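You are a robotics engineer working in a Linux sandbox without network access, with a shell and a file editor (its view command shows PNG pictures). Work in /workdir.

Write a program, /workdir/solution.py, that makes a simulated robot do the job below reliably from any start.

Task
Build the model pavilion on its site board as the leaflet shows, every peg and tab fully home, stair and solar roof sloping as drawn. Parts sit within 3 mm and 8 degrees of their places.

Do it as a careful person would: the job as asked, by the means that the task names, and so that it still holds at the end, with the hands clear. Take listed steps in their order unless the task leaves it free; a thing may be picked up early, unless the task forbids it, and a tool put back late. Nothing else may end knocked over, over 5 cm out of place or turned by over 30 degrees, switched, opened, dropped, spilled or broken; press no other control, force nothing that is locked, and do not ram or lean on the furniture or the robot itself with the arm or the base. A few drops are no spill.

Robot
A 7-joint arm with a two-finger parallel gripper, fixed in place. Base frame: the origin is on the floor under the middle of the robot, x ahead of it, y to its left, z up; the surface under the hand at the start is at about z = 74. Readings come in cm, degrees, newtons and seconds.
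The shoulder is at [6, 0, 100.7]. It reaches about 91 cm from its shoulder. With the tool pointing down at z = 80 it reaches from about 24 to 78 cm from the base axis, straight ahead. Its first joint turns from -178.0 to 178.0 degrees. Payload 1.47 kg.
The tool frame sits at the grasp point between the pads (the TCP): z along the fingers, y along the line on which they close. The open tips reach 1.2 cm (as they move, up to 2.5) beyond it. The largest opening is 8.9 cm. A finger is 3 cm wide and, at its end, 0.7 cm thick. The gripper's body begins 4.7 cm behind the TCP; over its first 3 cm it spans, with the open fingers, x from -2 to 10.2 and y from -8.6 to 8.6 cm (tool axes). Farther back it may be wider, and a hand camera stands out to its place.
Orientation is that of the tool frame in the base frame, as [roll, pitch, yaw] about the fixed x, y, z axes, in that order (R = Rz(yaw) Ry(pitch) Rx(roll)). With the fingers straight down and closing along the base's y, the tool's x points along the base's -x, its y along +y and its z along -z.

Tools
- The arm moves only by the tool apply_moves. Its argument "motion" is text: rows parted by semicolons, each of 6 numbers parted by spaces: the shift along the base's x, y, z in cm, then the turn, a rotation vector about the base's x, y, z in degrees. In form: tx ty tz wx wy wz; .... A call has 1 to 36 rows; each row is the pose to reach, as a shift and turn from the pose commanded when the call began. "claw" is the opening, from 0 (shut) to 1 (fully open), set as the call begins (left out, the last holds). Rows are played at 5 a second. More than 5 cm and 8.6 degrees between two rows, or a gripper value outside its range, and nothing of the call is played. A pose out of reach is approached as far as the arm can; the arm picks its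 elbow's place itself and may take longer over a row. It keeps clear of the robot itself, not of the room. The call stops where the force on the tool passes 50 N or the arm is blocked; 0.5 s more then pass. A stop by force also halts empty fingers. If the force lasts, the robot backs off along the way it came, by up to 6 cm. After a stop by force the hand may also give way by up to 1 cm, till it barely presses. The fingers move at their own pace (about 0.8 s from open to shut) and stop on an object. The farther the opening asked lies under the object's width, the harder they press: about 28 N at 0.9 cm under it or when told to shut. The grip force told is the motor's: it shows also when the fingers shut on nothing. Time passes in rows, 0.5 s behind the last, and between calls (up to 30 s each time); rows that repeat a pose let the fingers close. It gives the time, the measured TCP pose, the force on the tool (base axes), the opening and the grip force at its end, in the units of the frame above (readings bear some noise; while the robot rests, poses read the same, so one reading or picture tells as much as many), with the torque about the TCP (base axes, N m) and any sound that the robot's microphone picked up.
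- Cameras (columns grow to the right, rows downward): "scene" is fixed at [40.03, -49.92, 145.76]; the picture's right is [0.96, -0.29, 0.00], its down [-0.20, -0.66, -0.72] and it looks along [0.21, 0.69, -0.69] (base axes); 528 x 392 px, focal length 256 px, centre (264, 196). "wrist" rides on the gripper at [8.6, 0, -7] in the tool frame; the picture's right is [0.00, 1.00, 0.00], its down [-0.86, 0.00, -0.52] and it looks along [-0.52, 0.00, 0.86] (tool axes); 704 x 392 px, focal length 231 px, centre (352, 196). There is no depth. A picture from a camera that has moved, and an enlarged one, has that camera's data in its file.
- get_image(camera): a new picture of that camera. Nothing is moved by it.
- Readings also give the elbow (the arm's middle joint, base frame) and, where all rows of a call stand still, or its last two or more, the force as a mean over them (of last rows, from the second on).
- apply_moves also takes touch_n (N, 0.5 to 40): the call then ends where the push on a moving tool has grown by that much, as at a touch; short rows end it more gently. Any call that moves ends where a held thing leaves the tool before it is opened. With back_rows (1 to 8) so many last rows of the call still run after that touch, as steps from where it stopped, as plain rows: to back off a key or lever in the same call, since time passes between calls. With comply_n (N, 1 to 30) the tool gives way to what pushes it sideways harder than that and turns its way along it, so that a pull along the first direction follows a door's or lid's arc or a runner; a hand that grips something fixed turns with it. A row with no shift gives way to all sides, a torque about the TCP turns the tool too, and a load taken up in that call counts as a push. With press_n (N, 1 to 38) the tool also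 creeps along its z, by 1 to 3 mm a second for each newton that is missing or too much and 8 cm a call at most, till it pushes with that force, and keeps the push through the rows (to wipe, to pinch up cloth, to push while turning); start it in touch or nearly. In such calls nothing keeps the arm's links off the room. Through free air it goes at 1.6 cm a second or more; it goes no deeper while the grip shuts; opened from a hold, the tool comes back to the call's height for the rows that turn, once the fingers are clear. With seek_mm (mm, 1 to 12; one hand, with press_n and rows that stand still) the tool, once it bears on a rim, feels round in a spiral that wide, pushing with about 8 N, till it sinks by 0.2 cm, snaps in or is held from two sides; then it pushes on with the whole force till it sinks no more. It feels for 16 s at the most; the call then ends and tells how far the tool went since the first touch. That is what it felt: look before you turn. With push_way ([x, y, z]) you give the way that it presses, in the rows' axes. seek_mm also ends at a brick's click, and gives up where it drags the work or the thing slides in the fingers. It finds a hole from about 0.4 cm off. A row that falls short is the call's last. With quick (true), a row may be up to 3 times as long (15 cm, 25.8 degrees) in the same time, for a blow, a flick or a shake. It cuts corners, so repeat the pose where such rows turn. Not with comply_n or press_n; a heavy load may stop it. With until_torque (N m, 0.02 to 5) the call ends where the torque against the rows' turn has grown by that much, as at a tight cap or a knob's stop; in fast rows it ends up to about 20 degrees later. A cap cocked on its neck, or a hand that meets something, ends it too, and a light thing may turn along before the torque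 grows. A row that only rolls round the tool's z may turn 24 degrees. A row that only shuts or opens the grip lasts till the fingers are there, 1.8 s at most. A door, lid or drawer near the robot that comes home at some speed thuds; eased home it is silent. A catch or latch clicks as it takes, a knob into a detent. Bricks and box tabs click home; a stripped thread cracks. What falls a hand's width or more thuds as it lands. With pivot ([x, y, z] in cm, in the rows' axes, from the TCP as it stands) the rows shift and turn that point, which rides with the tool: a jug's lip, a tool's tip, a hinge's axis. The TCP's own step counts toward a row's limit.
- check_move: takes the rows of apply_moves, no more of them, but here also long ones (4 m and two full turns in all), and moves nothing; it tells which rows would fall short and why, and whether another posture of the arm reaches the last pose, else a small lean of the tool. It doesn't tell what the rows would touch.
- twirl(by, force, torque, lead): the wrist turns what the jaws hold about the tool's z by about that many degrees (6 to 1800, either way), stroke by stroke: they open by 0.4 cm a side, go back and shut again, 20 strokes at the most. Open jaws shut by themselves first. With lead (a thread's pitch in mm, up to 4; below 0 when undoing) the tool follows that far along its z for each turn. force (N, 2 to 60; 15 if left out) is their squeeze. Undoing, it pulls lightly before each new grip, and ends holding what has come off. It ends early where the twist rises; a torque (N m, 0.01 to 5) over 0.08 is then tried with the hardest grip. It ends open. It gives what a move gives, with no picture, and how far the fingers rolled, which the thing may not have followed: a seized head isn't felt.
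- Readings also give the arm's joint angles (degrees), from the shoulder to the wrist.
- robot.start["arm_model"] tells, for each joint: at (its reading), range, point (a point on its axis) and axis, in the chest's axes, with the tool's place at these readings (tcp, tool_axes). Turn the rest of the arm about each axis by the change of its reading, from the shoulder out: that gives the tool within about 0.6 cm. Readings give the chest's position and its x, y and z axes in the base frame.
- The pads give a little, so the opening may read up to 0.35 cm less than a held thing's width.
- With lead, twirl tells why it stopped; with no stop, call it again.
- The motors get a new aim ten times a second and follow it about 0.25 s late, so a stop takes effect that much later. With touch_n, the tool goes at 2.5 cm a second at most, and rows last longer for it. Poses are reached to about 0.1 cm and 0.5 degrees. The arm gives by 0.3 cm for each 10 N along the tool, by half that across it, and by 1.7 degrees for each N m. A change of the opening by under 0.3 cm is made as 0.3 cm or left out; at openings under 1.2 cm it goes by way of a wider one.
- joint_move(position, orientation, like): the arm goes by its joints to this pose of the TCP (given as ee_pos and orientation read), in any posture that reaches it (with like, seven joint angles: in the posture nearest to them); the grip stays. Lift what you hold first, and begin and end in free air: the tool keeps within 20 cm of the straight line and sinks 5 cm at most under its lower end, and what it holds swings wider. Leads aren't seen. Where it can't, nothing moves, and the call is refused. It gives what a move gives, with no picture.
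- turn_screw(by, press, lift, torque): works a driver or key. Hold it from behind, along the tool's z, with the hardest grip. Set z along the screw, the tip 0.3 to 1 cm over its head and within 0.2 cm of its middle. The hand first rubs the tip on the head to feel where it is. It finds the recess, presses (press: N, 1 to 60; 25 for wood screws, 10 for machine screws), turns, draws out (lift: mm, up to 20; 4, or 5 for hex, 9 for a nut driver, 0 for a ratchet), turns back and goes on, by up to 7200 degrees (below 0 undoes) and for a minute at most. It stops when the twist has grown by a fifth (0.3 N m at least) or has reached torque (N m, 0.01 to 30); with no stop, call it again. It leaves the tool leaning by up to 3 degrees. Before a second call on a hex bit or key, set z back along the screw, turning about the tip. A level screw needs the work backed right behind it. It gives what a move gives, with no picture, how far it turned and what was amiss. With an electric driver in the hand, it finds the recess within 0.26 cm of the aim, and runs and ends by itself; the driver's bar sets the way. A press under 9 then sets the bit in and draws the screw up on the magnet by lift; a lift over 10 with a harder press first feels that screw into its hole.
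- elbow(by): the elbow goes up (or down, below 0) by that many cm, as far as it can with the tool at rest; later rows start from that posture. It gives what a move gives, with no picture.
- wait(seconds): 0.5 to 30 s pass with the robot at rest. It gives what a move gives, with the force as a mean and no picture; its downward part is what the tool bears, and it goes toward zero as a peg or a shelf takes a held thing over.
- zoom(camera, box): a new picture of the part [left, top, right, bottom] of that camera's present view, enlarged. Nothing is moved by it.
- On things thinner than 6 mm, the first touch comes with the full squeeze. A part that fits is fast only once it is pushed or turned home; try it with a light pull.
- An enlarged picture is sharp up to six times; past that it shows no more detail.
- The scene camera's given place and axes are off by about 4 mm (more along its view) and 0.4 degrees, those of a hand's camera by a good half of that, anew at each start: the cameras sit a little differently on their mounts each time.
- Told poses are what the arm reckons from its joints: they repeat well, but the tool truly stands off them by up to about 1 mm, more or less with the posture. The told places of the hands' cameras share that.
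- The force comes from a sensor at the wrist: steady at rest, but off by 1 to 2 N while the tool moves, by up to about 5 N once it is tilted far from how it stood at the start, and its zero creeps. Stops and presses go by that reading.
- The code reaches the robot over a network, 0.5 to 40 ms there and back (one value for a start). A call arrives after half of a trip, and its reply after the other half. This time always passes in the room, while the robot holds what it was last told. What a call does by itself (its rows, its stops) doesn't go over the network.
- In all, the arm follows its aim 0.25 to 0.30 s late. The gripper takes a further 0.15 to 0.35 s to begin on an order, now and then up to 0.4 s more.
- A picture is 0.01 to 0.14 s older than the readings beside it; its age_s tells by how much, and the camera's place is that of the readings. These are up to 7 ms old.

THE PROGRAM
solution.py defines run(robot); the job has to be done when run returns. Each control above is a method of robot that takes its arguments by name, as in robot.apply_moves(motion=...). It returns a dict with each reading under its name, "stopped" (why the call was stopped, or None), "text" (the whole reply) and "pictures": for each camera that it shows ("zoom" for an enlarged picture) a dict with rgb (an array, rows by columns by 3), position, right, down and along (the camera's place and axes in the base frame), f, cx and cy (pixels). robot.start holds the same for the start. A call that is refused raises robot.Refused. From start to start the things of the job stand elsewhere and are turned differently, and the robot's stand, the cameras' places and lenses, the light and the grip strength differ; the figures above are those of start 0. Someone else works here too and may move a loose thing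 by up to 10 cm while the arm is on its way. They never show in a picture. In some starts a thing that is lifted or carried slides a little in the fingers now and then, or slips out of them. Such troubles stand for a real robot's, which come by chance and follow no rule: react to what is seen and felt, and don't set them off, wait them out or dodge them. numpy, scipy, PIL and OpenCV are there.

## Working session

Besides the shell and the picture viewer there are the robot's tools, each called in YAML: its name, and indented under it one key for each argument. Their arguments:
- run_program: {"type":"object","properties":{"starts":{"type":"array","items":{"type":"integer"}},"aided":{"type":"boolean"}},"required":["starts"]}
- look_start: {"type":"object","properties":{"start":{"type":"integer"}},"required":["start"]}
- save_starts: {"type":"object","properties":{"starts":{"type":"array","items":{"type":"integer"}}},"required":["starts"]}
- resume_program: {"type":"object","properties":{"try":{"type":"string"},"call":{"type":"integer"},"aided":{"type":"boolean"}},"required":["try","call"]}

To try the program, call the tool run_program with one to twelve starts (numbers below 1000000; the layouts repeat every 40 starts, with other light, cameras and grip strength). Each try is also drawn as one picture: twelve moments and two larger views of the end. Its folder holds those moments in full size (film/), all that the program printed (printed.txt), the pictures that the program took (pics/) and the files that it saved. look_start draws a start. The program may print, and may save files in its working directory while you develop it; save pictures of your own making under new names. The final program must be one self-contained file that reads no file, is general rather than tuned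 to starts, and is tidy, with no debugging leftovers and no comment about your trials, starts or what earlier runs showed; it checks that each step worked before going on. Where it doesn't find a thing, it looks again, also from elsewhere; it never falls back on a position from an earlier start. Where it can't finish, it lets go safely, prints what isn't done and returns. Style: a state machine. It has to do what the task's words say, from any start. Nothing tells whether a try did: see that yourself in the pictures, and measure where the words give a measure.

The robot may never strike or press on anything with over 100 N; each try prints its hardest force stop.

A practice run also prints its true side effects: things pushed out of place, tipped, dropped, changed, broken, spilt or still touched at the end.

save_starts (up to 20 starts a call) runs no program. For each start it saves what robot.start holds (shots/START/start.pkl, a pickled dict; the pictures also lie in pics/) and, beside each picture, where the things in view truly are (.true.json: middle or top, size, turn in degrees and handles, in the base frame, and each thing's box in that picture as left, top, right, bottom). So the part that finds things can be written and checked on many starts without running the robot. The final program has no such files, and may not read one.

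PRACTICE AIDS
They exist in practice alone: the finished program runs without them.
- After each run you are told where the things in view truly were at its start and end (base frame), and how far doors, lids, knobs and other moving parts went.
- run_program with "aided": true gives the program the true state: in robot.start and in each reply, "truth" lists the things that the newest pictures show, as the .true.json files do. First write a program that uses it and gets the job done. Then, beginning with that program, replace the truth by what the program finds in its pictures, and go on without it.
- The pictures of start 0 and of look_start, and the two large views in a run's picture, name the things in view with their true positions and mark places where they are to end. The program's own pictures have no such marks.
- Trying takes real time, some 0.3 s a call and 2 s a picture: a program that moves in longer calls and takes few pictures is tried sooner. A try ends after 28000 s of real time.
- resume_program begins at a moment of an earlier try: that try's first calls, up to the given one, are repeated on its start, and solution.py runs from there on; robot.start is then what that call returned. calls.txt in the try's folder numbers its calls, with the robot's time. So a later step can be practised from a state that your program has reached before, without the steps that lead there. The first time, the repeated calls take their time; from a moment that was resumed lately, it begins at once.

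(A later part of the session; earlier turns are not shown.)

```bash
cd /workdir && cat src/b_kit.py dev.py xlib.py mk.sh mont.py
```

```text
# ---------------------------------------------------------------- the kit
PEG = 0.55      # length of pegs and tabs
LEAD = 0.12     # their chamfer
STOREY = 4.4
SLAB = 0.6
RACK_TOP = 1.0
BOARD_TOP = 1.8
COLUMNS = [(x, y) for y in (4.0, -4.0) for x in (-6.4, 6.4)]
WALLS = [(1.8, 4.0), (-1.8, -4.0)]
TREES = [(13.5, -7.0), (-6.0, -8.5), (5.0, -8.5)]
STAIR = (8.95, 1.2)
DOME_X, SOLAR_X, RING_TOP, DOME_TOP = -2.0, 3.5, 1.8, 2.45


def peg(r=0.35, z=0.0, way=-1, length=PEG):
    return lathe([(r, z), (r, z + way * (length - LEAD)), (r - LEAD, z + way * length)])


def tab(w, h, z=0.0, way=-1):
    return np.vstack([rectangle(w, h, z), rectangle(w, h, z + way * (PEG - LEAD)),
                      rectangle(w - 2 * LEAD, h - 2 * LEAD, z + way * PEG)])


def hole(x, y, z=0.0):
    return 'hole', circle(0.39, z, x, y, 14), Z


def slot(w, h, x, y, z=0.0):
    return 'hole', rectangle(w + 0.09, h + 0.09, z, x, y), Z


def doors(z):
    return [('dark', upright_patch(1.24, z + 0.1, z + 2.86, side * 1.32), side * Y) for side in (1, -1)]


def solar_shape():
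    slope = 0.8 / 3.6
    wedge = box(2.4, 3.6, (0, 1))
    wedge[:, 2] *= 1.3 + slope * wedge[:, 1]
    panel = rectangle(2.12, 3.16, 0)
    panel[:, 2] = 1.335 + slope * panel[:, 1]
    return Shape([('white', wedge), ('white', tab(1.0, 2.0))], [('blue', panel, unit([0, -slope, 1]))], 0.1)


def end_wall_shape():
    window = circle(1.1, 0, n=24)[:, [2, 0, 1]] + [0, 0, STOREY / 2]
    solids = [box(0.6, 5.6, (0, STOREY)), tab(0.6, 2.8), tab(0.6, 2.8, STOREY, 1)]
    return Shape([('yellow', s) for s in solids], [('hole', window + side * 0.3 * X, side * X) for side in (1, -1)], 0.1)


def board_shape():
    paving = [(-10.19, -6.19), (0.3, -6.19), (0.3, -10.69), (2.7, -10.69), (2.7, -6.19), (10.19, -6.19),
              (10.19, 6.19), (-10.19, 6.19)]
    marks = [('cream', np.c_[paving, np.zeros(8)], Z), slot(1.6, 1.6, 0, 0), slot(1.0, 2.8, *STAIR)]
    marks += [hole(*p) for p in COLUMNS + TREES] + [slot(2.8, 0.6, *p) for p in WALLS]
    return Shape([('green', box((-10.49, 15.49), (-10.69, 7.69), (-0.6, 0))),
                  ('brown', box((-10.9, 15.9), (-11.1, 8.1), (-BOARD_TOP, -0.6)))], marks, 0.4)


def floor_shape():
    marks = [hole(*p, SLAB) for p in COLUMNS] + doors(SLAB)
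    marks += [slot(0.6, 2.8, x, 0, SLAB) for x in (6.4, -6.4)] + [slot(4.0, 0.6, 0, y, SLAB) for y in (4, -4)]
    return Shape([('white', box(15.6, 10.4, (0, SLAB))), ('grey', bevelled(2.6, 2.6, (0.5, 4.98), 0.08))], marks, 0.25)


def roof_shape():
    ring = lathe([(2.3, SLAB), (2.3, RING_TOP - 0.06), (2.24, RING_TOP)], DOME_X)
    marks = [('grey', circle(1.74, RING_TOP, DOME_X), Z), slot(1.0, 2.0, SOLAR_X, 0, SLAB)]
    marks += [slot(0.6, 2.8, x, 0, SLAB) for x in (6.4, -6.4)]
    return Shape([('grey', box(15.6, 10.4, (0, SLAB))), ('white', ring)], marks, 0.25)


def rack_shape(marks):
    return Shape([('dark', box(21, 16, (-RACK_TOP, 0)))], marks, 0.4)


def tree_shape(crown):
    return Shape([('green', lathe(crown)), ('brown', lathe([(0.6, 0), (0.6, crown[0][1])])), ('brown', peg())],
                 spacing=0.1)


@dataclass(eq=False)
class Kind:
    """A kind of thing. Its frame is that of the finished model, at the face that it sits on.

    turns: how many turns about z leave it the same (0: round); flips: whether it is the same upside down.
    grips: boxes whose two faces across the named axis suit the pads.
    """
    name: str
    shape: Shape
    colour: str
    turns: int = 1
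    grips: tuple = ()
    flips: bool = False


CORE = Kind('lift core', Shape([('grey', bevelled(2.6, 2.6, (0, 4.38), 0.08)), ('grey', tab(1.6, 1.6))], doors(0), 0.1),
            'grey', 2, ((0, box(2.6, 2.4, (0.2, 4.3))), (1, box(2.4, 2.6, (0.2, 4.3)))))
WALL = Kind('orange wall', Shape([('orange', bevelled(4.81, 0.6, (0, 4.37), 0.05)), ('orange', tab(2.8, 0.6))], (), 0.1),
            'orange', 2, ((1, box(4.6, 0.6, (0.2, 4.3))), (0, box(4.8, 0.6, (0.2, 4.3)))))
COLUMN = Kind('column', Shape([('white', lathe([(0.6, 0), (0.6, STOREY)])), ('white', peg()),
                               ('white', peg(z=STOREY, way=1))], spacing=0.1),
              'white', 0, ((1, box(0, 1.2, (0.1, 4.4))),), True)
FLOOR = Kind('upper floor', floor_shape(), 'white', 2, ((0, box(2.6, 2.4, (1, 4.9))), (1, box(2.4, 2.6, (1, 4.9)))))
END_WALL = Kind('yellow end wall', end_wall_shape(), 'yellow', 2,
                ((0, box(0.6, 5.4, (0.2, 4.9))), (1, box(0.6, 5.6, (0.1, 4.3)))), True)
SCREEN = Kind('window screen', Shape([('teal', box(9.0, 0.6, (0, 4.32))), ('teal', tab(4.0, 0.6))], (), 0.12), 'teal', 2,
              ((1, box(8.8, 0.6, (0.2, 4.3))), (2, box((2.2, 4.4), 0.6, (0, 4.32))),
               (2, box((-4.4, -2.2), 0.6, (0, 4.32)))))
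ROOF = Kind('roof', roof_shape(), 'grey', 1, ((0, box((DOME_X - 2.3, DOME_X + 2.3), 0, (SLAB, RING_TOP))),))
SOLAR = Kind('solar roof', solar_shape(), 'blue', 1, ((0, box(2.4, 3.4, (0, 1.2))), (1, box(2.2, 3.6, (0, 0.9)))))
DOME = Kind('dome', Shape([('blue', lathe([(2.3, 0), (2.3, 0.85), (2.06, 1.43), (1.48, 2.12), (0.39, DOME_TOP)])),
                           ('blue', peg(1.7, length=0.64))], [hole(0, 0, DOME_TOP + 0.01)]),
            'blue', 0, ((1, box(0, 4.6, (0, 0.85))),))
LANTERN = Kind('lantern', Shape([('gold', lathe([(0.65, 0), (0.65, 1.2)])), ('gold', lathe([(0.75, 1.2), (0.1, 1.9)])),
                                 ('gold', peg())], spacing=0.06), 'gold', 0, ((1, box(0, 1.5, (0.3, 1.3))),))
STAIRS = Kind('stair', Shape([('red', box(1.78, (-2.8 + 0.7 * i, 2.8), (0.624 * i, 0.624 * (i + 1)))) for i in range(8)]
                             + [('red', tab(1.0, 2.8))], spacing=0.1), 'red', 1,
              tuple((1, box(1.7, (-2.8 + 0.7 * i, 2.8), (0.624 * i, 0.624 * (i + 1)))) for i in (7, 6, 5, 4))
              + ((0, box(1.78, (0, 2.7), (0.2, 3.6))),))
ROUND_TREE = Kind('round tree', tree_shape([(1.18, 2.0), (1.48, 2.75), (1.5, 3.68), (1.1, 4.62), (0.05, 5.0)]),
                  'green', 0, ((1, box(0, 3.0, (2.7, 3.7))),))
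POINTED_TREE = Kind('pointed tree', tree_shape([(1.2, 1.58), (1.2, 2.52), (0.82, 4.09), (0.1, 6.4)]),
                    'green', 0, ((1, box(0, 2.4, (1.6, 2.6))),))
BOARD = Kind('site board', board_shape(), 'green')
RACK_A = Kind('rack of walls and columns',
              rack_shape([hole(x, 5.2) for x in (-7.6, -2.75, 2.15)] + [slot(1.6, 1.6, 7.0, 5.1)]), 'dark')
RACK_B = Kind('rack of screens and end walls',
              rack_shape([slot(1.0, 2.8, 1.5, 3.5), slot(1.0, 2.0, 7.0, 3.5), hole(6.0, -4.5)]), 'dark')
RACKED = {RACK_A: [(WALL, -6.5, 0.0), (WALL, 0.7, 0.0)] + [(COLUMN, x, -5.5) for x in (-7.5, -2.5, 2.5, 7.5)],
          RACK_B: [(END_WALL, -7.9, 3.5), (END_WALL, -3.4, 3.5), (SCREEN, -4.5, -2.2), (SCREEN, -4.5, -6.2)]}

import glob,pickle,json,sys,time
for _f in sorted(glob.glob('/workdir/src/*.py')): exec(compile(open(_f).read(),_f,'exec'))
np.set_printoptions(suppress=True,precision=3,linewidth=200)
NAMES={'grey lift core':CORE,'white column':COLUMN,'orange wall':WALL,'yellow end wall':END_WALL,'teal window screen':SCREEN,'round tree':ROUND_TREE,'pointed tree':POINTED_TREE,'red stair':STAIRS,'solar roof':SOLAR,'gold lantern':LANTERN,'white upper floor':FLOOR,'grey roof':ROOF,'blue dome':DOME,'model site board':BOARD}
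def truth(s):
    out={}
    for c in ('scene','wrist'):
        for x in json.load(open(f'/workdir/shots/{s}/pics/000_{c}.true.json'))['things']: out[(x['name'],tuple(x['centre']))]=x
    return [x for x in out.values() if x['name'] in NAMES]
def tpose(x):
    k=NAMES[x['name']]; T=level(*x['centre'],x['yaw']); return k,T@pose(-k.shape.middle)
import numpy as np, time, pickle
from scipy.spatial.transform import Rotation as Ro
def Rof(o): return Ro.from_euler('xyz',o,degrees=True).as_matrix()
def Rz(a): return Ro.from_euler('z',a,degrees=True).as_matrix()
def Ry(a): return Ro.from_euler('y',a,degrees=True).as_matrix()
def Rx(a): return Ro.from_euler('x',a,degrees=True).as_matrix()
VERB=False
DOWN=np.diag([-1.,1,-1])
def tool(yaw,pitch=0): return Rz(yaw)@Ry(-pitch)@DOWN   # pitch>0: fingers lean outward (+x)
CAM=np.array([8.6,0,-7.]); CAL=np.array([-0.516,0,0.856])
class A:
    def __init__(s,robot): s.r=robot; s.last=robot.start
    @property
    def p(s): return np.array(s.last['ee_pos'],float)
    @property
    def R(s): return Rof(s.last['orientation'])
    def call(s,name,**k):
        t=time.time(); r=getattr(s.r,name)(**k)
        if 'ee_pos' in r: s.last=r
        if VERB: print(name,{a:b for a,b in k.items() if a!='motion'},'%.1fs'%(time.time()-t),list(r.get('pictures',{}).keys()), r.get('ee_pos'),r.get('orientation'),r.get('contact_force'),r.get('width'),r.get('joint angles'),r.get('stopped'))
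        return r
    def go(s,p,R=None,step=4.0,hold=1,**k):
        R=s.R if R is None else R
        d=np.array(p,float)-s.p; w=Ro.from_matrix(R@s.R.T).as_rotvec(degrees=True)
        n=int(max(1,np.ceil(np.linalg.norm(d)/step),np.ceil(np.linalg.norm(w)/8)))
        rows=[np.r_[d,w]*(i+1)/n for i in range(n)]+[np.r_[d,w]]*hold
        return s.call('apply_moves',motion=';'.join(' '.join('%.4f'%v for v in r) for r in rows),**k)
    def look(s,pt,dist,yaw,pitch=0):
        R=tool(yaw,pitch); c=np.array(pt,float)-R@CAL*dist
        return s.go(c-R@CAM,R)
    def zoom(s,pt,half,cam='wrist',pic=None):
        P=pic or s.last['pictures'][cam]
        d=np.array(pt,float)-P['position']; z=d@P['along']
        u=P['cx']+P['f']*(d@P['right'])/z; v=P['cy']+P['f']*(d@P['down'])/z
        h=half*P['f']/z; w=h*704/392
        return s.call('zoom',camera=cam,box=[int(max(0,u-w)),int(max(0,v-h)),int(min(704,u+w)),int(min(392,v+h))])
class Kin:
    def __init__(s,st):
        m=st['arm_model']; s.q0=np.array(m['at']); s.rng=np.array(m['range']); c=np.array(st['chest position'])
        s.pt=np.array(m['point'])+c; s.ax=np.array(m['axis']); s.ax/=np.linalg.norm(s.ax,axis=1)[:,None]
        s.tcp=np.array(m['tcp'])+c; s.R0=np.array(m['tool_axes']).T
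    def fk(s,q):
        R=np.eye(3); t=np.zeros(3); P=[];Ax=[]
        for i in range(7):
            P.append(R@s.pt[i]+t); Ax.append(R@s.ax[i])
            Q=Ro.from_rotvec(s.ax[i]*np.radians(q[i]-s.q0[i])).as_matrix()
            t=t+R@(s.pt[i]-Q@s.pt[i]); R=R@Q
        return R@s.tcp+t,R@s.R0,np.array(P),np.array(Ax)
    def ik(s,p,R,q=None):
        p=np.array(p,float)
        if q is None:
            az=np.degrees(np.arctan2(p[1],p[0]-6)); yaw=np.degrees(np.arctan2(-R[0,1],R[1,1]))
            q=np.array([az,10,0,100,0,90,(az-yaw)%360-180.])
        q=np.array(q,float)
        for it in range(60):
            x,Q,P,Ax=s.fk(q); e=np.r_[p-x,20*Ro.from_matrix(R@Q.T).as_rotvec()]
            J=np.r_[np.cross(Ax,x-P).T,20*Ax.T]; J[:,2]=0
            dq=np.degrees(J.T@np.linalg.solve(J@J.T+0.5*np.eye(6),e)); dq*=min(1,15/max(1e-9,abs(dq).max()))
            q=np.clip(q+dq,s.rng[:,0]+2,s.rng[:,1]-2)
            if np.linalg.norm(e)<0.02: break
        return q,np.linalg.norm(e)
def jmove(a,p,R):
    K=Kin(a.r.start); q,e=K.ik(p,R)
    if e>0.5: print("ik fail",np.round(p,1),round(e,2))
    if e>0.5: return None
    try: return a.call('joint_move',position=[float(v) for v in p],orientation=[float(v) for v in Ro.from_matrix(R).as_euler('xyz',degrees=True)],like=[float(v) for v in q])
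    except a.r.Refused as ex: print('refused',ex)
def jlook(a,pt,dist,yaw,pitch=0):
    R=tool(yaw,pitch); c=np.array(pt,float)-R@CAL*dist
    return jmove(a,c-R@CAM,R)
def zoomc(a,pt,half):
    R=a.R; P=dict(position=a.p+R@CAM,right=R[:,1],down=R@np.array([-0.856,0,-0.516]),along=R@CAL,f=230.7,cx=352,cy=196)
    return a.zoom(pt,half,pic=P)
#!/bin/bash
cat xlib.py $1 > solution.py
import cv2,sys,numpy as np
# usage: mont.py out cols scale [rot] files...
out=sys.argv[1]; cols=int(sys.argv[2]); sc=float(sys.argv[3]); fs=sys.argv[4:]
rot=False
if fs[0]=='rot': rot=True; fs=fs[1:]
ims=[cv2.imread(f) for f in fs]
if rot: ims=[i[::-1,::-1] for i in ims]
ims=[cv2.resize(i,None,fx=sc,fy=sc,interpolation=cv2.INTER_CUBIC if sc>1 else cv2.INTER_AREA) for i in ims]
h=max(i.shape[0] for i in ims); w=max(i.shape[1] for i in ims)
rows=(len(ims)+cols-1)//cols
M=np.zeros((rows*h,cols*w,3),np.uint8)
for k,i in enumerate(ims):
    i=np.ascontiguousarray(i)
    cv2.putText(i,fs[k].split('/')[-1][:-4],(3,14),0,0.45,(0,255,255),1)
    M[k//cols*h:k//cols*h+i.shape[0],k%cols*w:k%cols*w+i.shape[1]]=i
cv2.imwrite(out,M)
```

```bash
cd /workdir && cat ba.py && cat solution.py | tail -60
```

```text
"""Offline bundle adjustment of part dimensions."""
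import itertools,numpy as np,cv2,pickle,sys
from scipy.spatial.transform import Rotation
from scipy.spatial import ConvexHull
from scipy.optimize import least_squares
from scipy.ndimage import map_coordinates,gaussian_filter1d
exec(open('src/a_geo.py').read())
from xlib import Kin
L=pickle.load(open('runs/005_start1/survey1.pkl','rb'))
K=Kin(pickle.load(open('shots/1/start.pkl','rb')))
D=dict(Hc=4.35,Ho=4.35,Hy=4.4,ob=.04,peg=.55,H=4.4,core=2.6,cb=.06,dw=1.2,dh=2.6,
 hole=.78,cx=6.4,cy=4.0,sl=2.92,sw=.74,ox=1.76,sq=1.72,stx=8.96,sty=1.2,stw=1.12,t1x=-6,t1y=-8.5,t2x=5,t3x=13.5,t3y=-7,
 px0=-10.2,px1=10.2,py0=-6.2,py1=6.2,pa0=.3,pa1=2.7,gx0=-10.5,gx1=15.5,gy0=-10.7,gy1=7.7,
 fx=15.2,fy=10.0,ft=.6,yx=6.,ty=3.6,tl=4.1,stub=4.2,
 rx=16.,ry=10.8,rt=.6,ringx=-2.,ro=2.3,ri=1.7,rh=1.2,solx=3.2,sow=1.1,sol=1.9,
 sx=2.5,sy=3.6,s0=.7,s1=1.7,spx=2.1,spy=3.3,
 stW=1.8,stL=5.6,stH=5.0,
 d0=2.3,dz1=.85,dr2=2.0,dz2=1.5,dr3=1.25,dz3=2.3,dr4=.7,dz4=2.85,dz5=2.55,dho=.39,dp=1.7,dpl=.8,
 l0=.6,lz0=1.1,l1=.72,lz1=1.2,l2=.1,lz2=1.9,
 tr=.55,tz=2.0,r00=.9,rz0=2.0,r0=1.3,r1=1.3,rz1=2.6,r2=1.48,rz2=3.6,r3=1.08,rz3=4.6,rz4=5.0,
 pz=1.4,p0=1.15,p1=1.2,pz1=2.3,p2=.85,pz2=4.0,p3=.1,pz3=6.4,
 col=.6,pr=.32,ow=4.8,wt=.6,yw=5.6,ytab=2.8,yr=1.05,yz=2.3,tw=9.0,tH=4.35,tc=.1)
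class d: pass
def shapes(D):
    d.__dict__
    g=type('g',(),D); S={}
    up=Z
    S['board']=([box((g.gx0,g.gx1),(g.gy0,g.gy1),(-.6,0))],[(circle(g.hole/2,0,x,y,16),up) for x,y in [(g.cx,g.cy),(-g.cx,g.cy),(g.cx,-g.cy),(-g.cx,-g.cy),(g.t1x,g.t1y),(g.t2x,g.t1y),(g.t3x,g.t3y)]]+
        [(rectangle(g.sl,g.sw,0,g.ox,g.cy),up),(rectangle(g.sl,g.sw,0,-g.ox,-g.cy),up),(rectangle(g.sq,g.sq,0),up),(rectangle(g.stw,g.sl,0,g.stx,g.sty),up),
         (np.array([[g.px0,g.py0,0],[g.pa0,g.py0,0],[g.pa0,g.gy0,0],[g.pa1,g.gy0,0],[g.pa1,g.py0,0],[g.px1,g.py0,0],[g.px1,g.py1,0],[g.px0,g.py1,0]]),up)])
    door=lambda s,z0:(np.array([[-g.dw/2,s*(g.core/2+.02),z0+.05],[g.dw/2,s*(g.core/2+.02),z0+.05],[g.dw/2,s*(g.core/2+.02),z0+g.dh],[-g.dw/2,s*(g.core/2+.02),z0+g.dh]]),Y*s)
    S['core']=([bevelled(g.core,g.core,(0,g.Hc),g.cb)],[door(1,0),door(-1,0)])
    S['floor']=([box(g.fx,g.fy,(0,g.ft)),bevelled(g.core,g.core,(g.ft-.1,g.ft+g.stub),g.cb)],[(circle(g.hole/2,g.ft,a*g.cx,b*g.cy,16),up) for a in(1,-1) for b in (1,-1)]+[(rectangle(g.sw,g.sl,g.ft,a*g.yx,0),up) for a in (1,-1)]+[(rectangle(g.tl,g.sw,g.ft,0,a*g.ty),up) for a in (1,-1)])
    S['roof']=([box(g.rx,g.ry,(0,g.rt)),lathe([(g.ro,g.rt),(g.ro,g.rt+g.rh)],g.ringx)],[(circle(g.ri,g.rt+g.rh,g.ringx),up),(rectangle(g.sow,g.sol,g.rt,g.solx),up)]+[(rectangle(g.sw,g.sl,g.rt,a*g.yx,0),up) for a in (1,-1)])
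    w=box(g.sx,g.sy,(0,1)); w[:,2]*=np.where(w[:,1]>0,g.s1,g.s0)
    pn=rectangle(g.spx,g.spy,0); pn[:,2]=(g.s0+g.s1)/2+pn[:,1]*(g.s1-g.s0)/g.sy+.03
    S['solar']=([w],[(pn,unit([0,-(g.s1-g.s0)/g.sy,1]))])
    S['stair']=([box(g.stW,(-g.stL/2+i*g.stL/8,g.stL/2),(i*g.stH/8,(i+1)*g.stH/8)) for i in range(8)],[])
    S["dome"]=([lathe([(g.dp-g.tc,-g.dpl),(g.dp,-g.dpl+g.tc),(g.dp,0)]),lathe([(g.d0,0),(g.d0,g.dz1),(g.dr2,g.dz2),(g.dr3,g.dz3),(g.dho,g.dz5)])],[(circle(g.dho,g.dz5+.01,n=16),up)])
    S['finial']=([lathe([(g.l0,0),(g.l0,g.lz0)]),lathe([(g.l1,g.lz0),(g.l1,g.lz1),(g.l2,g.lz2)]),lathe([(g.pr-g.tc,-g.peg),(g.pr,-g.peg+g.tc),(g.pr,0)])],[])
    S['rtree']=([lathe([(g.tr,0),(g.tr,g.tz)]),lathe([(g.r0,g.tz),(g.r1,g.rz1),(g.r2,g.rz2),(g.r3,g.rz3),(.05,g.rz4)]),lathe([(g.pr-g.tc,-g.peg),(g.pr,-g.peg+g.tc),(g.pr,0)])],[])
    S['ptree']=([lathe([(g.tr,0),(g.tr,g.pz)]),lathe([(g.p0,g.pz),(g.p1,g.pz1),(g.p2,g.pz2),(g.p3,g.pz3)]),lathe([(g.pr-g.tc,-g.peg),(g.pr,-g.peg+g.tc),(g.pr,0)])],[])
    S['col']=([lathe([(g.col,0),(g.col,g.H)]),lathe([(g.pr,g.H),(g.pr,g.H+g.peg-g.tc),(g.pr-g.tc,g.H+g.peg)])],[])
    S['orange']=([bevelled(g.ow,g.wt,(0,g.Ho),g.ob)],[])
    c=circle(g.yr,0,n=24)
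    S['yellow']=([box(g.wt,g.yw,(0,g.H)),np.vstack([box(g.wt,g.ytab,(g.H,g.H+g.peg-g.tc)),box(g.wt-2*g.tc,g.ytab-2*g.tc,(g.H+g.peg,g.H+g.peg))[::2]])],[(np.c_[np.full(24,s*g.wt/2),c[:,0],c[:,1]+g.yz],X*s) for s in (1,-1)])
    S['teal']=([box(g.tw,g.wt,(0,g.tH))],[])
    return S
def verts(s): return np.vstack(list(s[0])+[m[0] for m in s[1]])
def topo(s):
    rows=[];planes=[];o=0
    for k,V in enumerate(s[0]):
        h=ConvexHull(V); eq=h.equations; planes.append(eq)
        for f,nb in enumerate(h.neighbors):
            for j,g in enumerate(nb):
                c=eq[f,:3]@eq[g,:3]
                if g>f and c<0.99999:
                    a,b=np.delete(h.simplices[f],j); n=max(1,int(np.linalg.norm(V[a]-V[b])/.15))
                    for t in (np.arange(n)+.5)/n: rows.append((a+o,b+o,t,*eq[f,:3],*eq[g,:3],c<.5,k))
        o+=len(V)
    for V,nn in s[1]:
        for a in range(len(V)):
            b=(a+1)%len(V); n=max(1,int(np.linalg.norm(V[a]-V[b])/.2))
            for t in (np.arange(n)+.5)/n: rows.append((a+o,b+o,t,*nn,*nn,True,-1))
        o+=len(V)
    R=np.array(rows,float); V=verts(s); P=V[R[:,0].astype(int)]*(1-R[:,2:3])+V[R[:,1].astype(int)]*R[:,2:3]
    keep=np.ones(len(R),bool)
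    for k,eq in enumerate(planes): keep&=~(((P@eq[:,:3].T+eq[:,3]).max(1)<.005)&(R[:,10]!=k)&(R[:,10]>=0))
    return R[keep],planes
def hidden(P,c,eq,eps=.01):
    a=P@eq[:,:3].T+eq[:,3]+eps; b=(c-P)@eq[:,:3].T
    t=-a/np.where(abs(b)<1e-9,1e-9,b)
    lo=np.where(b<0,t,0).max(1); hi=np.where(b>=0,t,1).min(1)
    return np.maximum(lo,0)<np.minimum(hi,1)
objs={'board':('board',[36.2,3.95,75.8,-2.8]),'core':('core',[57.6,-8,74.55,-46]),'floor':('floor',[55.1,32.1,74,0]),'roof':('roof',[51.9,-22.5,74,0]),
 'solar':('solar',[50.3,-49.5,74.55,0]),'stair':('stair',[45.7,-38.8,74.55,-160]),'dome':('dome',[57.8,-39.8,74.8,0]),'finial':('finial',[40.6,-23.5,74.55,0]),
 'rtree':('rtree',[33.3,44.9,74.55,0]),'ptree':('ptree',[48.7,20.4,74.55,0]),'col1':('col',[27.5,31,75,0]),'col2':('col',[27.5,26,75,0]),
 'orange1':('orange',[33,35,75,-90]),'orange2':('orange',[33,27.8,75,-90]),'yellow1':('yellow',[33.3,-21.5,75,-91]),'yellow2':('yellow',[33.2,-26,75,-91]),'teal1':('teal',[27.5,-25,75,-91]),'teal2':('teal',[23.5,-24.9,75,-91])}
def camT(i,he,jo,vo=np.zeros(3)):
    P=L[i][3]; R=np.c_[P['right'],P['down'],P['along']]; R=Rotation.from_matrix(R).as_matrix()
    T=pose(P['position'],R)@nudged(np.eye(4),he[:6])
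    if i not in JAC:
        x,Q,Pt,Ax=K.fk(L[i][4]['joint angles']); JAC[i]=np.r_[np.cross(Ax,P['position']-Pt).T,Ax.T]
    return nudged(T,JAC[i]@jo+np.r_[vo,0,0,0])
JAC={}
def project(i,T,Pw,he):
    P=L[i][3]; q=(Pw-T[:3,3])@T[:3,:3]; n=q[:,:2]/q[:,2:]
    return n*P['f']*(1+he[6])+[P['cx']+he[7],P['cy']+he[7]]
def match(i,T,To,s,tp,he,reach,others=()):
    R,planes=tp; V=verts(s); a=R[:,0].astype(int);b=R[:,1].astype(int); P=V[a]*(1-R[:,2:3])+V[b]*R[:,2:3]
    c=apply(inv(To),T[:3,3]); v=c-P; v/=np.linalg.norm(v,axis=1)[:,None]; f1=(v*R[:,3:6]).sum(1); f2=(v*R[:,6:9]).sum(1)
    ok=(f1*f2<0)|((R[:,9]>0)&(f1>.1)&(f2>.1)); idx=np.where(ok)[0]
    for eq in planes: idx=idx[~hidden(P[idx],c,eq)]
    for T2,pl in others:
        for eq in pl: idx=idx[~hidden(apply(inv(T2)@To,P[idx]),apply(inv(T2),T[:3,3]),eq,-.05)]
    uv=project(i,T,apply(To,P[idx]),he); t=project(i,T,apply(To,P[idx]+.01*(V[b]-V[a])[idx]),he)-uv; t/=np.linalg.norm(t,axis=1)[:,None]+1e-12; n=np.c_[-t[:,1],t[:,0]]
    ins=(uv>reach+4).all(1)&(uv<np.array([704,392])-reach-4).all(1); idx,uv,n,t=idx[ins],uv[ins],n[ins],t[ins]
    if len(idx)==0: return idx,uv,n,uv
    im=np.sqrt(L[i][3]['rgb'].astype(np.float32)+10)*16; s_=np.arange(-reach-3,reach+3.01,.5); pr=0
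    for o in(-1.5,0,1.5):
        q=(uv[:,None]+n[:,None]*s_[None,:,None]+t[:,None]*o-.5).astype(np.float32); pr=pr+cv2.remap(im,q[...,0],q[...,1],cv2.INTER_LINEAR)/3
    g=np.linalg.norm(gaussian_filter1d(pr,2,axis=1,order=1),axis=2)*2
    pk=(g>=np.roll(g,1,1))&(g>np.roll(g,-1,1))&(abs(s_)<=reach); sc=np.where(pk,np.sqrt(g)*np.exp(-.5*(s_/(reach*.8))**2),0); k=sc.argmax(1); r=np.arange(len(k)); k=np.clip(k,1,len(s_)-2)
    dl=.5*(g[r,k-1]-g[r,k+1])/(g[r,k-1]-2*g[r,k]+g[r,k+1]-1e-9); ok=(sc[r,k]>0)&(g[r,k]>2.0)
    fo=uv+n*(s_[k]+.5*np.clip(dl,-1,1))[:,None]
    return idx[ok],fo[ok],n[ok],uv[ok]
        return s.call('apply_moves',motion=';'.join(' '.join('%.4f'%v for v in r) for r in rows),**k)
    def look(s,pt,dist,yaw,pitch=0):
        R=tool(yaw,pitch); c=np.array(pt,float)-R@CAL*dist
        return s.go(c-R@CAM,R)
    def zoom(s,pt,half,cam='wrist',pic=None):
        P=pic or s.last['pictures'][cam]
        d=np.array(pt,float)-P['position']; z=d@P['along']
        u=P['cx']+P['f']*(d@P['right'])/z; v=P['cy']+P['f']*(d@P['down'])/z
        h=half*P['f']/z; w=h*704/392
        return s.call('zoom',camera=cam,box=[int(max(0,u-w)),int(max(0,v-h)),int(min(704,u+w)),int(min(392,v+h))])
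class Kin:
    def __init__(s,st):
        m=st['arm_model']; s.q0=np.array(m['at']); s.rng=np.array(m['range']); c=np.array(st['chest position'])
        s.pt=np.array(m['point'])+c; s.ax=np.array(m['axis']); s.ax/=np.linalg.norm(s.ax,axis=1)[:,None]
        s.tcp=np.array(m['tcp'])+c; s.R0=np.array(m['tool_axes']).T
    def fk(s,q):
        R=np.eye(3); t=np.zeros(3); P=[];Ax=[]
        for i in range(7):
            P.append(R@s.pt[i]+t); Ax.append(R@s.ax[i])
            Q=Ro.from_rotvec(s.ax[i]*np.radians(q[i]-s.q0[i])).as_matrix()
            t=t+R@(s.pt[i]-Q@s.pt[i]); R=R@Q
        return R@s.tcp+t,R@s.R0,np.array(P),np.array(Ax)
    def ik(s,p,R,q=None):
        p=np.array(p,float)
        if q is None:
            az=np.degrees(np.arctan2(p[1],p[0]-6)); yaw=np.degrees(np.arctan2(-R[0,1],R[1,1]))
            q=np.array([az,10,0,100,0,90,(az-yaw)%360-180.])
        q=np.array(q,float)
        for it in range(60):
            x,Q,P,Ax=s.fk(q); e=np.r_[p-x,20*Ro.from_matrix(R@Q.T).as_rotvec()]
            J=np.r_[np.cross(Ax,x-P).T,20*Ax.T]; J[:,2]=0
            dq=np.degrees(J.T@np.linalg.solve(J@J.T+0.5*np.eye(6),e)); dq*=min(1,15/max(1e-9,abs(dq).max()))
            q=np.clip(q+dq,s.rng[:,0]+2,s.rng[:,1]-2)
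            if np.linalg.norm(e)<0.02: break
        return q,np.linalg.norm(e)
def jmove(a,p,R):
    K=Kin(a.r.start); q,e=K.ik(p,R)
    if e>0.5: print("ik fail",np.round(p,1),round(e,2))
    if e>0.5: return None
    try: return a.call('joint_move',position=[float(v) for v in p],orientation=[float(v) for v in Ro.from_matrix(R).as_euler('xyz',degrees=True)],like=[float(v) for v in q])
    except a.r.Refused as ex: print('refused',ex)
def jlook(a,pt,dist,yaw,pitch=0):
    R=tool(yaw,pitch); c=np.array(pt,float)-R@CAL*dist
    return jmove(a,c-R@CAM,R)
def zoomc(a,pt,half):
    R=a.R; P=dict(position=a.p+R@CAM,right=R[:,1],down=R@np.array([-0.856,0,-0.516]),along=R@CAL,f=230.7,cx=352,cy=196)
    return a.zoom(pt,half,pic=P)
def run(robot):
    a=A(robot); log=[]
    a.go(a.p+[0,0,max(0,112-a.p[2])],claw=0.0)
    def P(az):
        R=tool(az+180,-28); c=np.array([6+54*np.cos(np.radians(az)),54*np.sin(np.radians(az)),122]); return c-R@CAM,R
    azs=[-45,-10,25,60,95]
    if np.degrees(np.arctan2(a.p[1],a.p[0]-6))>25: azs=azs[::-1]
    jmove(a,*P(azs[0]))
    for az in azs:
        a.go(*P(az),hold=2)
        d=dict(state=dict(a.last),full=a.call('get_image',camera='wrist')['pictures']['wrist'],tiles=[a.call('zoom',camera='wrist',box=[x,y,x+352,y+196])['pictures']['zoom'] for y in (0,196) for x in (0,352)])
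        log.append(d)
    pickle.dump(dict(log=log,start=robot.start),open('sv.pkl','wb'))
```

View /workdir/start0/pics/000_scene.png

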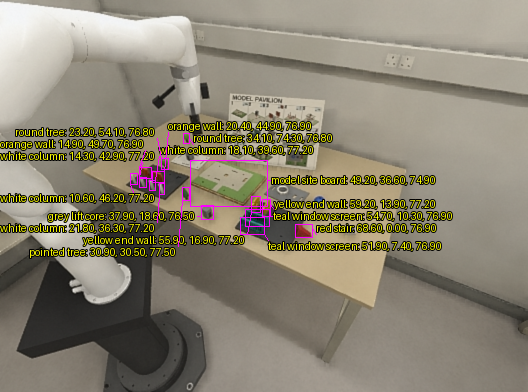

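```bash
cd /workdir && ls tmp runs/007_start0 runs/007_start0/pics | head -100 && cat shots/1/pics/000_scene.true.json | head -60 && python3 mont.py tmp/m.png 2 1 $(ls runs/007_start0/pics/*wrist.png)
```

```text
runs/007_start0:
calls.txt
film
film.png
pics
printed.txt
solution.py
sv.pkl

runs/007_start0/pics:
000_scene.json
000_scene.png
000_wrist.json
000_wrist.png
005_wrist.json
005_wrist.png
006_zoom.json
006_zoom.png
007_zoom.json
007_zoom.png
008_zoom.json
008_zoom.png
009_zoom.json
009_zoom.png
011_wrist.json
011_wrist.png
012_zoom.json
012_zoom.png
013_zoom.json
013_zoom.png
014_zoom.json
014_zoom.png
015_zoom.json
015_zoom.png
018_wrist.json
018_wrist.png
019_zoom.json
019_zoom.png
020_zoom.json
020_zoom.png
021_zoom.json
021_zoom.png
022_zoom.json
022_zoom.png
024_wrist.json
024_wrist.png
025_zoom.json
025_zoom.png
026_zoom.json
026_zoom.png
027_zoom.json
027_zoom.png
028_zoom.json
028_zoom.png
031_wrist.json
031_wrist.png
032_zoom.json
032_zoom.png
033_zoom.json
033_zoom.png
034_zoom.json
034_zoom.png
035_zoom.json
035_zoom.png

tmp:
a.png
b.png
ba.pkl
c.png
d.png
s0.png
s1.png
s10.png
s11.png
s12.png
s13.png
s14.png
s15.png
s16.png
s17.png
s18.png
s19.png
s2.png
s3.png
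s4.png
s5.png
s6.png
s7.png
s8.png
s9.png
w0.png
w1.png
w10.png
w11.png
w12.png
w13.png
w14.png
w15.png
w16.png
{"time_s": 0.0, "things": [{"name": "model site board", "centre": [38.5, 2.3, 74.9], "size": [26.8, 19.2, 1.8], "yaw": -3.0, "tilt": 0, "foot_top_z": [74.0, 75.8], "box": [292, 175, 391, 259]}, {"name": "grey lift core", "centre": [57.6, -8.0, 76.5], "size": [2.6, 2.6, 4.9], "yaw": -46.0, "tilt": 0, "foot_top_z": [74.0, 78.9], "box": [321, 155, 331, 169]}, {"name": "white column", "centre": [27.5, 36.0, 77.2], "size": [1.2, 1.2, 5.5], "yaw": -90.0, "tilt": 0, "foot_top_z": [74.4, 79.9], "box": [266, 286, 271, 297]}, {"name": "white column", "centre": [27.5, 31.0, 77.2], "size": [1.2, 1.2, 5.5], "yaw": -90.0, "tilt": 0, "foot_top_z": [74.4, 79.9], "box": [282, 276, 288, 287]}, {"name": "white column", "centre": [27.5, 26.0, 77.2], "size": [1.2, 1.2, 5.5], "yaw": -90.0, "tilt": 0, "foot_top_z": [74.4, 79.9], "box": [297, 266, 303, 278]}, {"name": "white column", "centre": [27.5, 21.0, 77.2], "size": [1.2, 1.2, 5.5], "yaw": -90.0, "tilt": 0, "foot_top_z": [74.4, 79.9], "box": [312, 257, 318, 269]}, {"name": "orange wall", "centre": [33.0, 35.0, 76.9], "size": [4.8, 0.6, 4.9], "yaw": -90.0, "tilt": 0, "foot_top_z": [74.4, 79.4], "box": [252, 263, 269, 280]}, {"name": "yellow end wall", "centre": [33.3, -21.5, 77.2], "size": [0.6, 5.6, 5.5], "yaw": -91.0, "tilt": 0, "foot_top_z": [74.4, 79.9], "box": [395, 179, 414, 198]}, {"name": "teal window screen", "centre": [27.5, -25.0, 76.9], "size": [9.0, 0.6, 4.9], "yaw": -91.0, "tilt": 0, "foot_top_z": [74.4, 79.3], "box": [413, 185, 438, 206]}, {"name": "round tree", "centre": [32.8, 51.6, 76.8], "size": [3.0, 2.9, 5.6], "yaw": -72.0, "tilt": 0, "foot_top_z": [74.0, 79.5], "box": [197, 298, 209, 312]}, {"name": "orange wall",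 "centre": [33.0, 27.8, 76.9], "size": [4.8, 0.6, 4.9], "yaw": -90.0, "tilt": 0, "foot_top_z": [74.4, 79.4], "box": [275, 251, 291, 268]}, {"name": "yellow end wall", "centre": [33.2, -26.0, 77.2], "size": [0.6, 5.6, 5.5], "yaw": -91.0, "tilt": 0, "foot_top_z": [74.4, 79.9], "box": [405, 174, 423, 193]}, {"name": "teal window screen", "centre": [23.5, -24.9, 76.9], "size": [9.0, 0.6, 4.9], "yaw": -91.0, "tilt": 0, "foot_top_z": [74.4, 79.3], "box": [423, 193, 449, 214]}, {"name": "round tree", "centre": [33.3, 44.9, 76.8], "size": [3.0, 2.9, 5.6], "yaw": -82.0, "tilt": 0, "foot_top_z": [74.0, 79.5], "box": [220, 283, 233, 296]}, {"name": "pointed tree", "centre": [48.7, 20.4, 77.5], "size": [2.4, 2.4, 7.0], "yaw": -106.0, "tilt": 0, "foot_top_z": [74.0, 80.9], "box": [271, 202, 279, 216]}, {"name": "red stair", "centre": [45.7, -38.8, 76.8], "size": [1.8, 5.6, 5.6], "yaw": -160.0, "tilt": 0, "foot_top_z": [74.0, 79.5], "box": [401, 141, 416, 160]}]}
```

View /workdir/tmp/m.png

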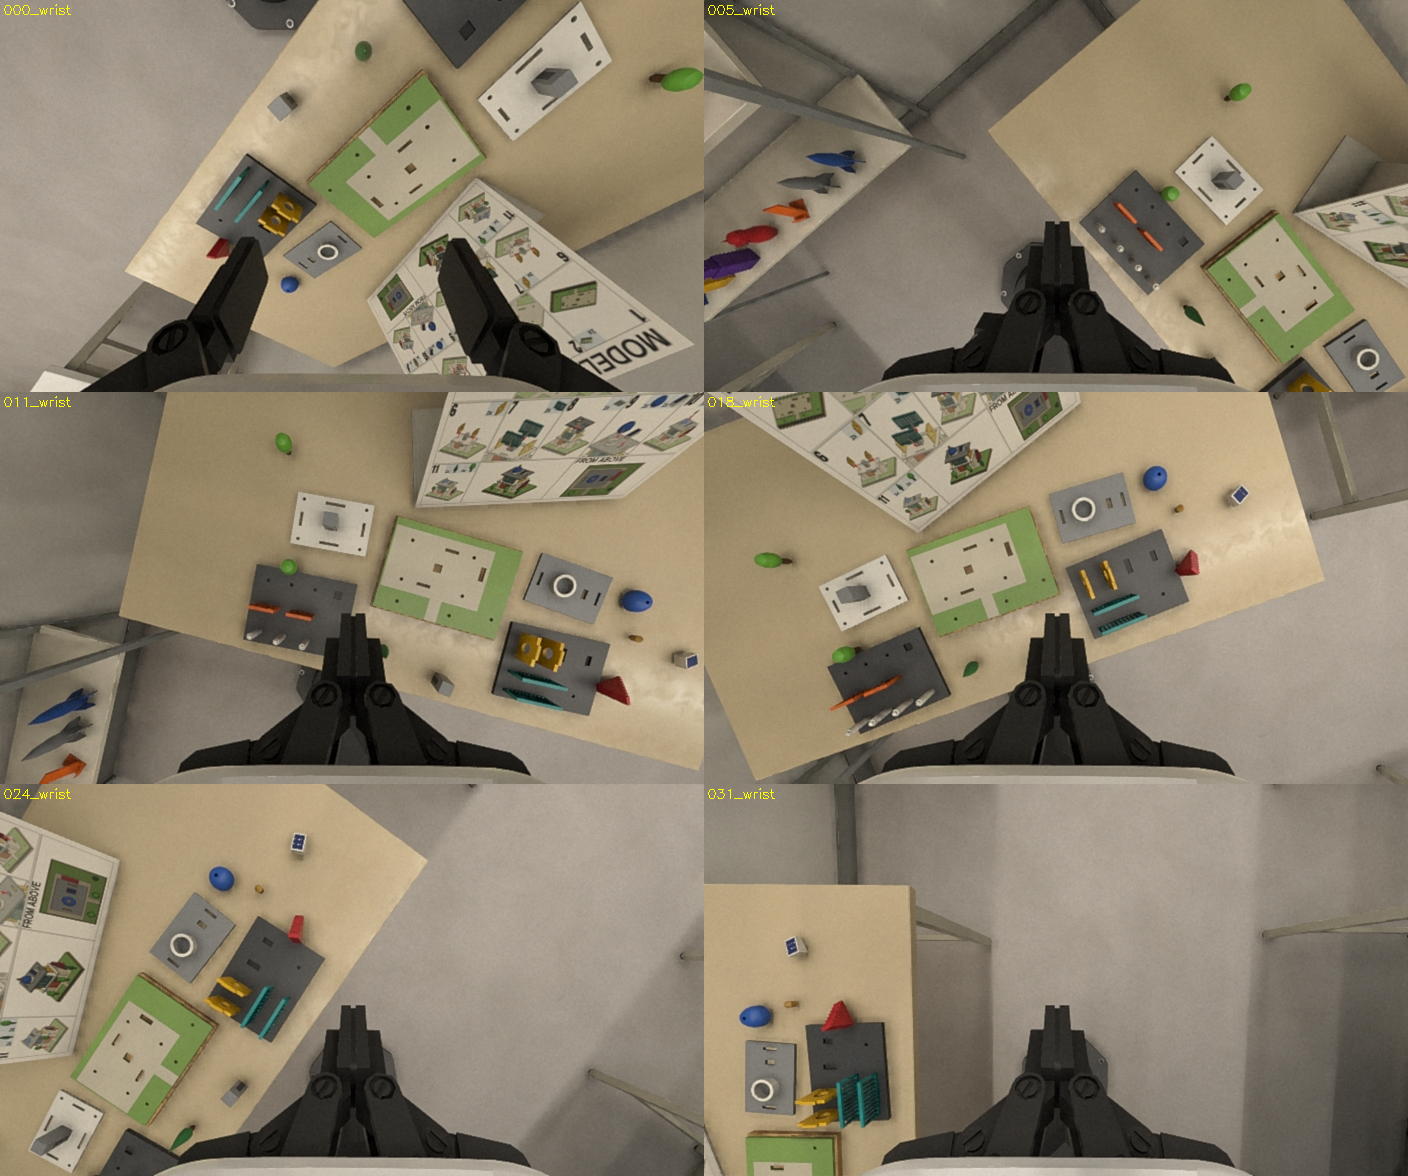

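```bash
cd /workdir && python3 -c "
import pickle,numpy as np
np.set_printoptions(suppress=True,precision=3,linewidth=200)
s=pickle.load(open('shots/1/start.pkl','rb'))
print({k:v for k,v in s.items() if k not in('pictures','text')})
p=s['pictures']['wrist'];print({k:v for k,v in p.items() if k!='rgb'})
for i in range(20):
    s=pickle.load(open(f'shots/{i}/start.pkl','rb')); p=s['pictures']['scene']
    print(i,s['ee_pos'],s['orientation'],s['joint angles'],s['chest position'],p['position'],round(p['f']),s['pictures']['wrist']['f'])
"
cat runs/007_start0/calls.txt | head -12; cat runs/007_start0/printed.txt
```

```text
{'stopped': None, 't': 0.0, 'ee_pos': [45.93, 5.82, 105.26], 'orientation': [179.9, 0.0, 179.8], 'contact_force': [0.0, 0.0, 0.0], 'moment': [0.0, 0.0, 0.0], 'width': 8.88, 'grip_force': 0.0, 'joint angles': [90.5, -41.6, -59.7, 115.7, -34.9, 88.7, -140.4], 'elbow': [10.7, -17.4, 124.4], 'chest position': [-0.0, -0.01, 100.69], 'chest axes': [[1.0, 0.0, 0.0], [0.0, 1.0, 0.0], [0.0, 0.0, 1.0]], 'arm_model': {'at': [90.48, -41.58, -59.69, 115.73, -34.9, 88.67, -140.44], 'range': [[-175.0, 175.0], [-116.0, 118.0], [-175.0, 175.0], [-3.0, 181.0], [-175.0, 175.0], [-95.0, 178.0], [-175.0, 175.0]], 'point': [[6.0, 0.0, 0.0], [6.0, 0.0, 0.0], [6.16, -19.44, 21.92], [10.68, -17.42, 23.68], [40.07, 0.98, 29.24], [40.07, 0.98, 29.24], [45.93, 5.81, 19.54]], 'axis': [[0.0, 0.0, 1.0], [-1.0, -0.0084, 0.0], [0.0055, -0.6636, 0.7481], [-0.51, 0.6416, 0.5729], [0.7724, 0.6347, -0.0231], [-0.6348, 0.7727, 0.0011], [-0.0006, 0.001, -1.0]], 'slides': [False, False, False, False, False, False, False], 'tcp': [45.93, 5.82, 4.56], 'tool_axes': [[-1.0, 0.0028, 0.0006], [0.0028, 1.0, 0.001], [-0.0006, 0.001, -1.0]]}}
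{'position': array([ 37.41,   5.85, 112.31]), 'right': array([0.003, 1.   , 0.001]), 'down': array([ 0.856, -0.003,  0.517]), 'along': array([ 0.517, -0.001, -0.856]), 'f': 230.7, 'cx': 352.0, 'cy': 196.0, 'age_s': 0.047}
0 [40.11, 29.09, 106.34] [-179.9, 0.0, -179.9] [40.7, -6.0, -0.2, 107.7, -0.1, 78.4, -139.5] [0.01, 0.01, 100.72] [ 40.03 -49.92 145.76] 256 230.7
1 [45.93, 5.82, 105.26] [179.9, 0.0, 179.8] [90.5, -41.6, -59.7, 115.7, -34.9, 88.7, -140.4] [-0.0, -0.01, 100.69] [  5.06  49.96 145.74] 272 230.7
2 [36.74, 13.57, 100.77] [-180.0, 0.0, 179.9] [62.6, -33.2, -31.5, 135.6, -17.4, 74.2, -139.7] [-0.01, 0.01, 100.7] [ 40.04  64.96 145.73] 190 230.7
3 [44.69, 12.08, 101.75] [180.0, 0.0, 180.0] [96.7, -39.2, -61.8, 120.9, -34.2, 81.8, -133.1] [0.0, 0.0, 100.7] [  5.08  64.93 129.78] 216 230.7
4 [39.79, 11.07, 106.8] [180.0, 0.0, -180.0] [71.1, -33.6, -39.5, 122.7, -20.7, 84.8, -141.4] [-0.0, -0.0, 100.69] [ 22.    64.96 129.73] 177 230.7
5 [23.56, 47.9, 106.8] [-180.0, 0.0, -180.0] [69.4, 6.2, 0.5, 93.0, -0.1, 80.9, -110.1] [0.0, -0.03, 100.71] [ 39.97  64.95 145.74] 239 230.7
6 [46.25, -1.7, 98.5] [180.0, 0.0, -180.0] [83.9, 62.4, -115.5, 123.1, 53.2, 93.8, 133.2] [0.01, -0.01, 100.71] [  5.05  64.95 129.75] 206 230.7
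7 [31.63, -26.81, 99.96] [180.0, 0.0, -180.0] [-47.4, -20.3, 1.0, 131.8, 0.4, 68.4, 133.4] [0.0, 0.01, 100.71] [  5.02  49.92 129.76] 229 230.7
8 [37.26, 12.08, 108.85] [-180.0, 0.0, -179.8] [69.3, -35.6, -33.9, 122.3, -18.9, 88.5, -139.0] [-0.01, 0.0, 100.68] [ 40.    49.96 129.72] 177 230.7
9 [46.06, 11.95, 99.02] [180.0, 0.1, -180.0] [96.0, -34.0, -66.2, 122.7, -32.0, 75.0, -136.8] [-0.01, -0.02, 100.69] [  5.05 -64.92 129.76] 213 230.7
10 [34.95, -24.87, 99.49] [180.0, 0.0, 180.0] [-42.2, -18.0, 1.4, 130.6, 0.5, 67.4, 139.0] [-0.0, -0.01, 100.7] [  5.2   49.86 129.61] 198 230.7
11 [44.52, 12.66, 102.34] [180.0, 0.0, 179.9] [93.1, -34.5, -59.7, 120.6, -29.8, 80.0, -135.9] [-0.01, 0.0, 100.7] [  5.1  -64.97 129.77] 207 230.7
12 [46.76, -20.78, 107.2] [-179.9, 0.1, -180.0] [-27.2, -4.4, 0.2, 104.7, 0.0, 79.6, 153.0] [-0.02, 0.0, 100.71] [  5.06 -49.93 129.76] 247 230.7
13 [48.78, -21.75, 100.03] [-180.0, 0.0, -180.0] [-25.6, 0.8, -1.3, 110.5, 0.0, 68.7, 153.1] [0.02, 0.03, 100.71] [ 22.04  49.97 129.73] 177 230.7
14 [46.23, -3.19, 100.21] [-179.9, 0.1, -179.9] [80.9, 62.4, -117.2, 120.9, 52.5, 96.2, 131.0] [-0.02, 0.0, 100.71] [ 22.02  64.94 145.73] 191 230.7
15 [47.46, 24.5, 99.29] [180.0, 0.0, -180.0] [24.6, 1.3, 6.0, 111.1, -0.1, 67.6, -149.3] [-0.0, -0.02, 100.72] [ 22.02 -64.89 145.79] 226 230.7
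16 [37.82, -10.06, 108.4] [-180.0, 0.0, -180.0] [-91.6, -50.6, 45.4, 121.4, 33.7, 97.6, 126.3] [-0.0, -0.0, 100.7] [ 22.06  49.92 129.76] 240 230.7
17 [41.5, 21.0, 103.74] [180.0, 0.0, 180.0] [55.8, -14.1, -22.5, 118.9, -5.6, 74.2, -144.6] [0.02, 0.0, 100.69] [  5.05 -64.91 129.78] 201 230.7
18 [9.47, 34.85, 100.22] [180.0, -0.2, 179.7] [83.4, -24.5, 0.7, 134.8, 0.5, 69.7, -95.9] [-0.01, 0.0, 100.7] [ 21.99  49.97 145.72] 230 230.7
19 [39.02, 36.49, 108.79] [-180.0, 0.0, -180.0] [46.7, 2.8, 1.2, 93.8, -0.1, 83.4, -132.0] [-0.01, 0.0, 100.71] [ 39.95  64.96 145.74] 206 230.7
1 1.1 s apply_moves
2 4.6 s joint_move
3 5.7 s apply_moves
4 5.8 s get_image
5 5.8 s zoom
6 5.8 s zoom
7 5.8 s zoom
8 5.8 s zoom
9 8.4 s apply_moves
10 8.4 s get_image
11 8.4 s zoom
12 8.5 s zoom
```

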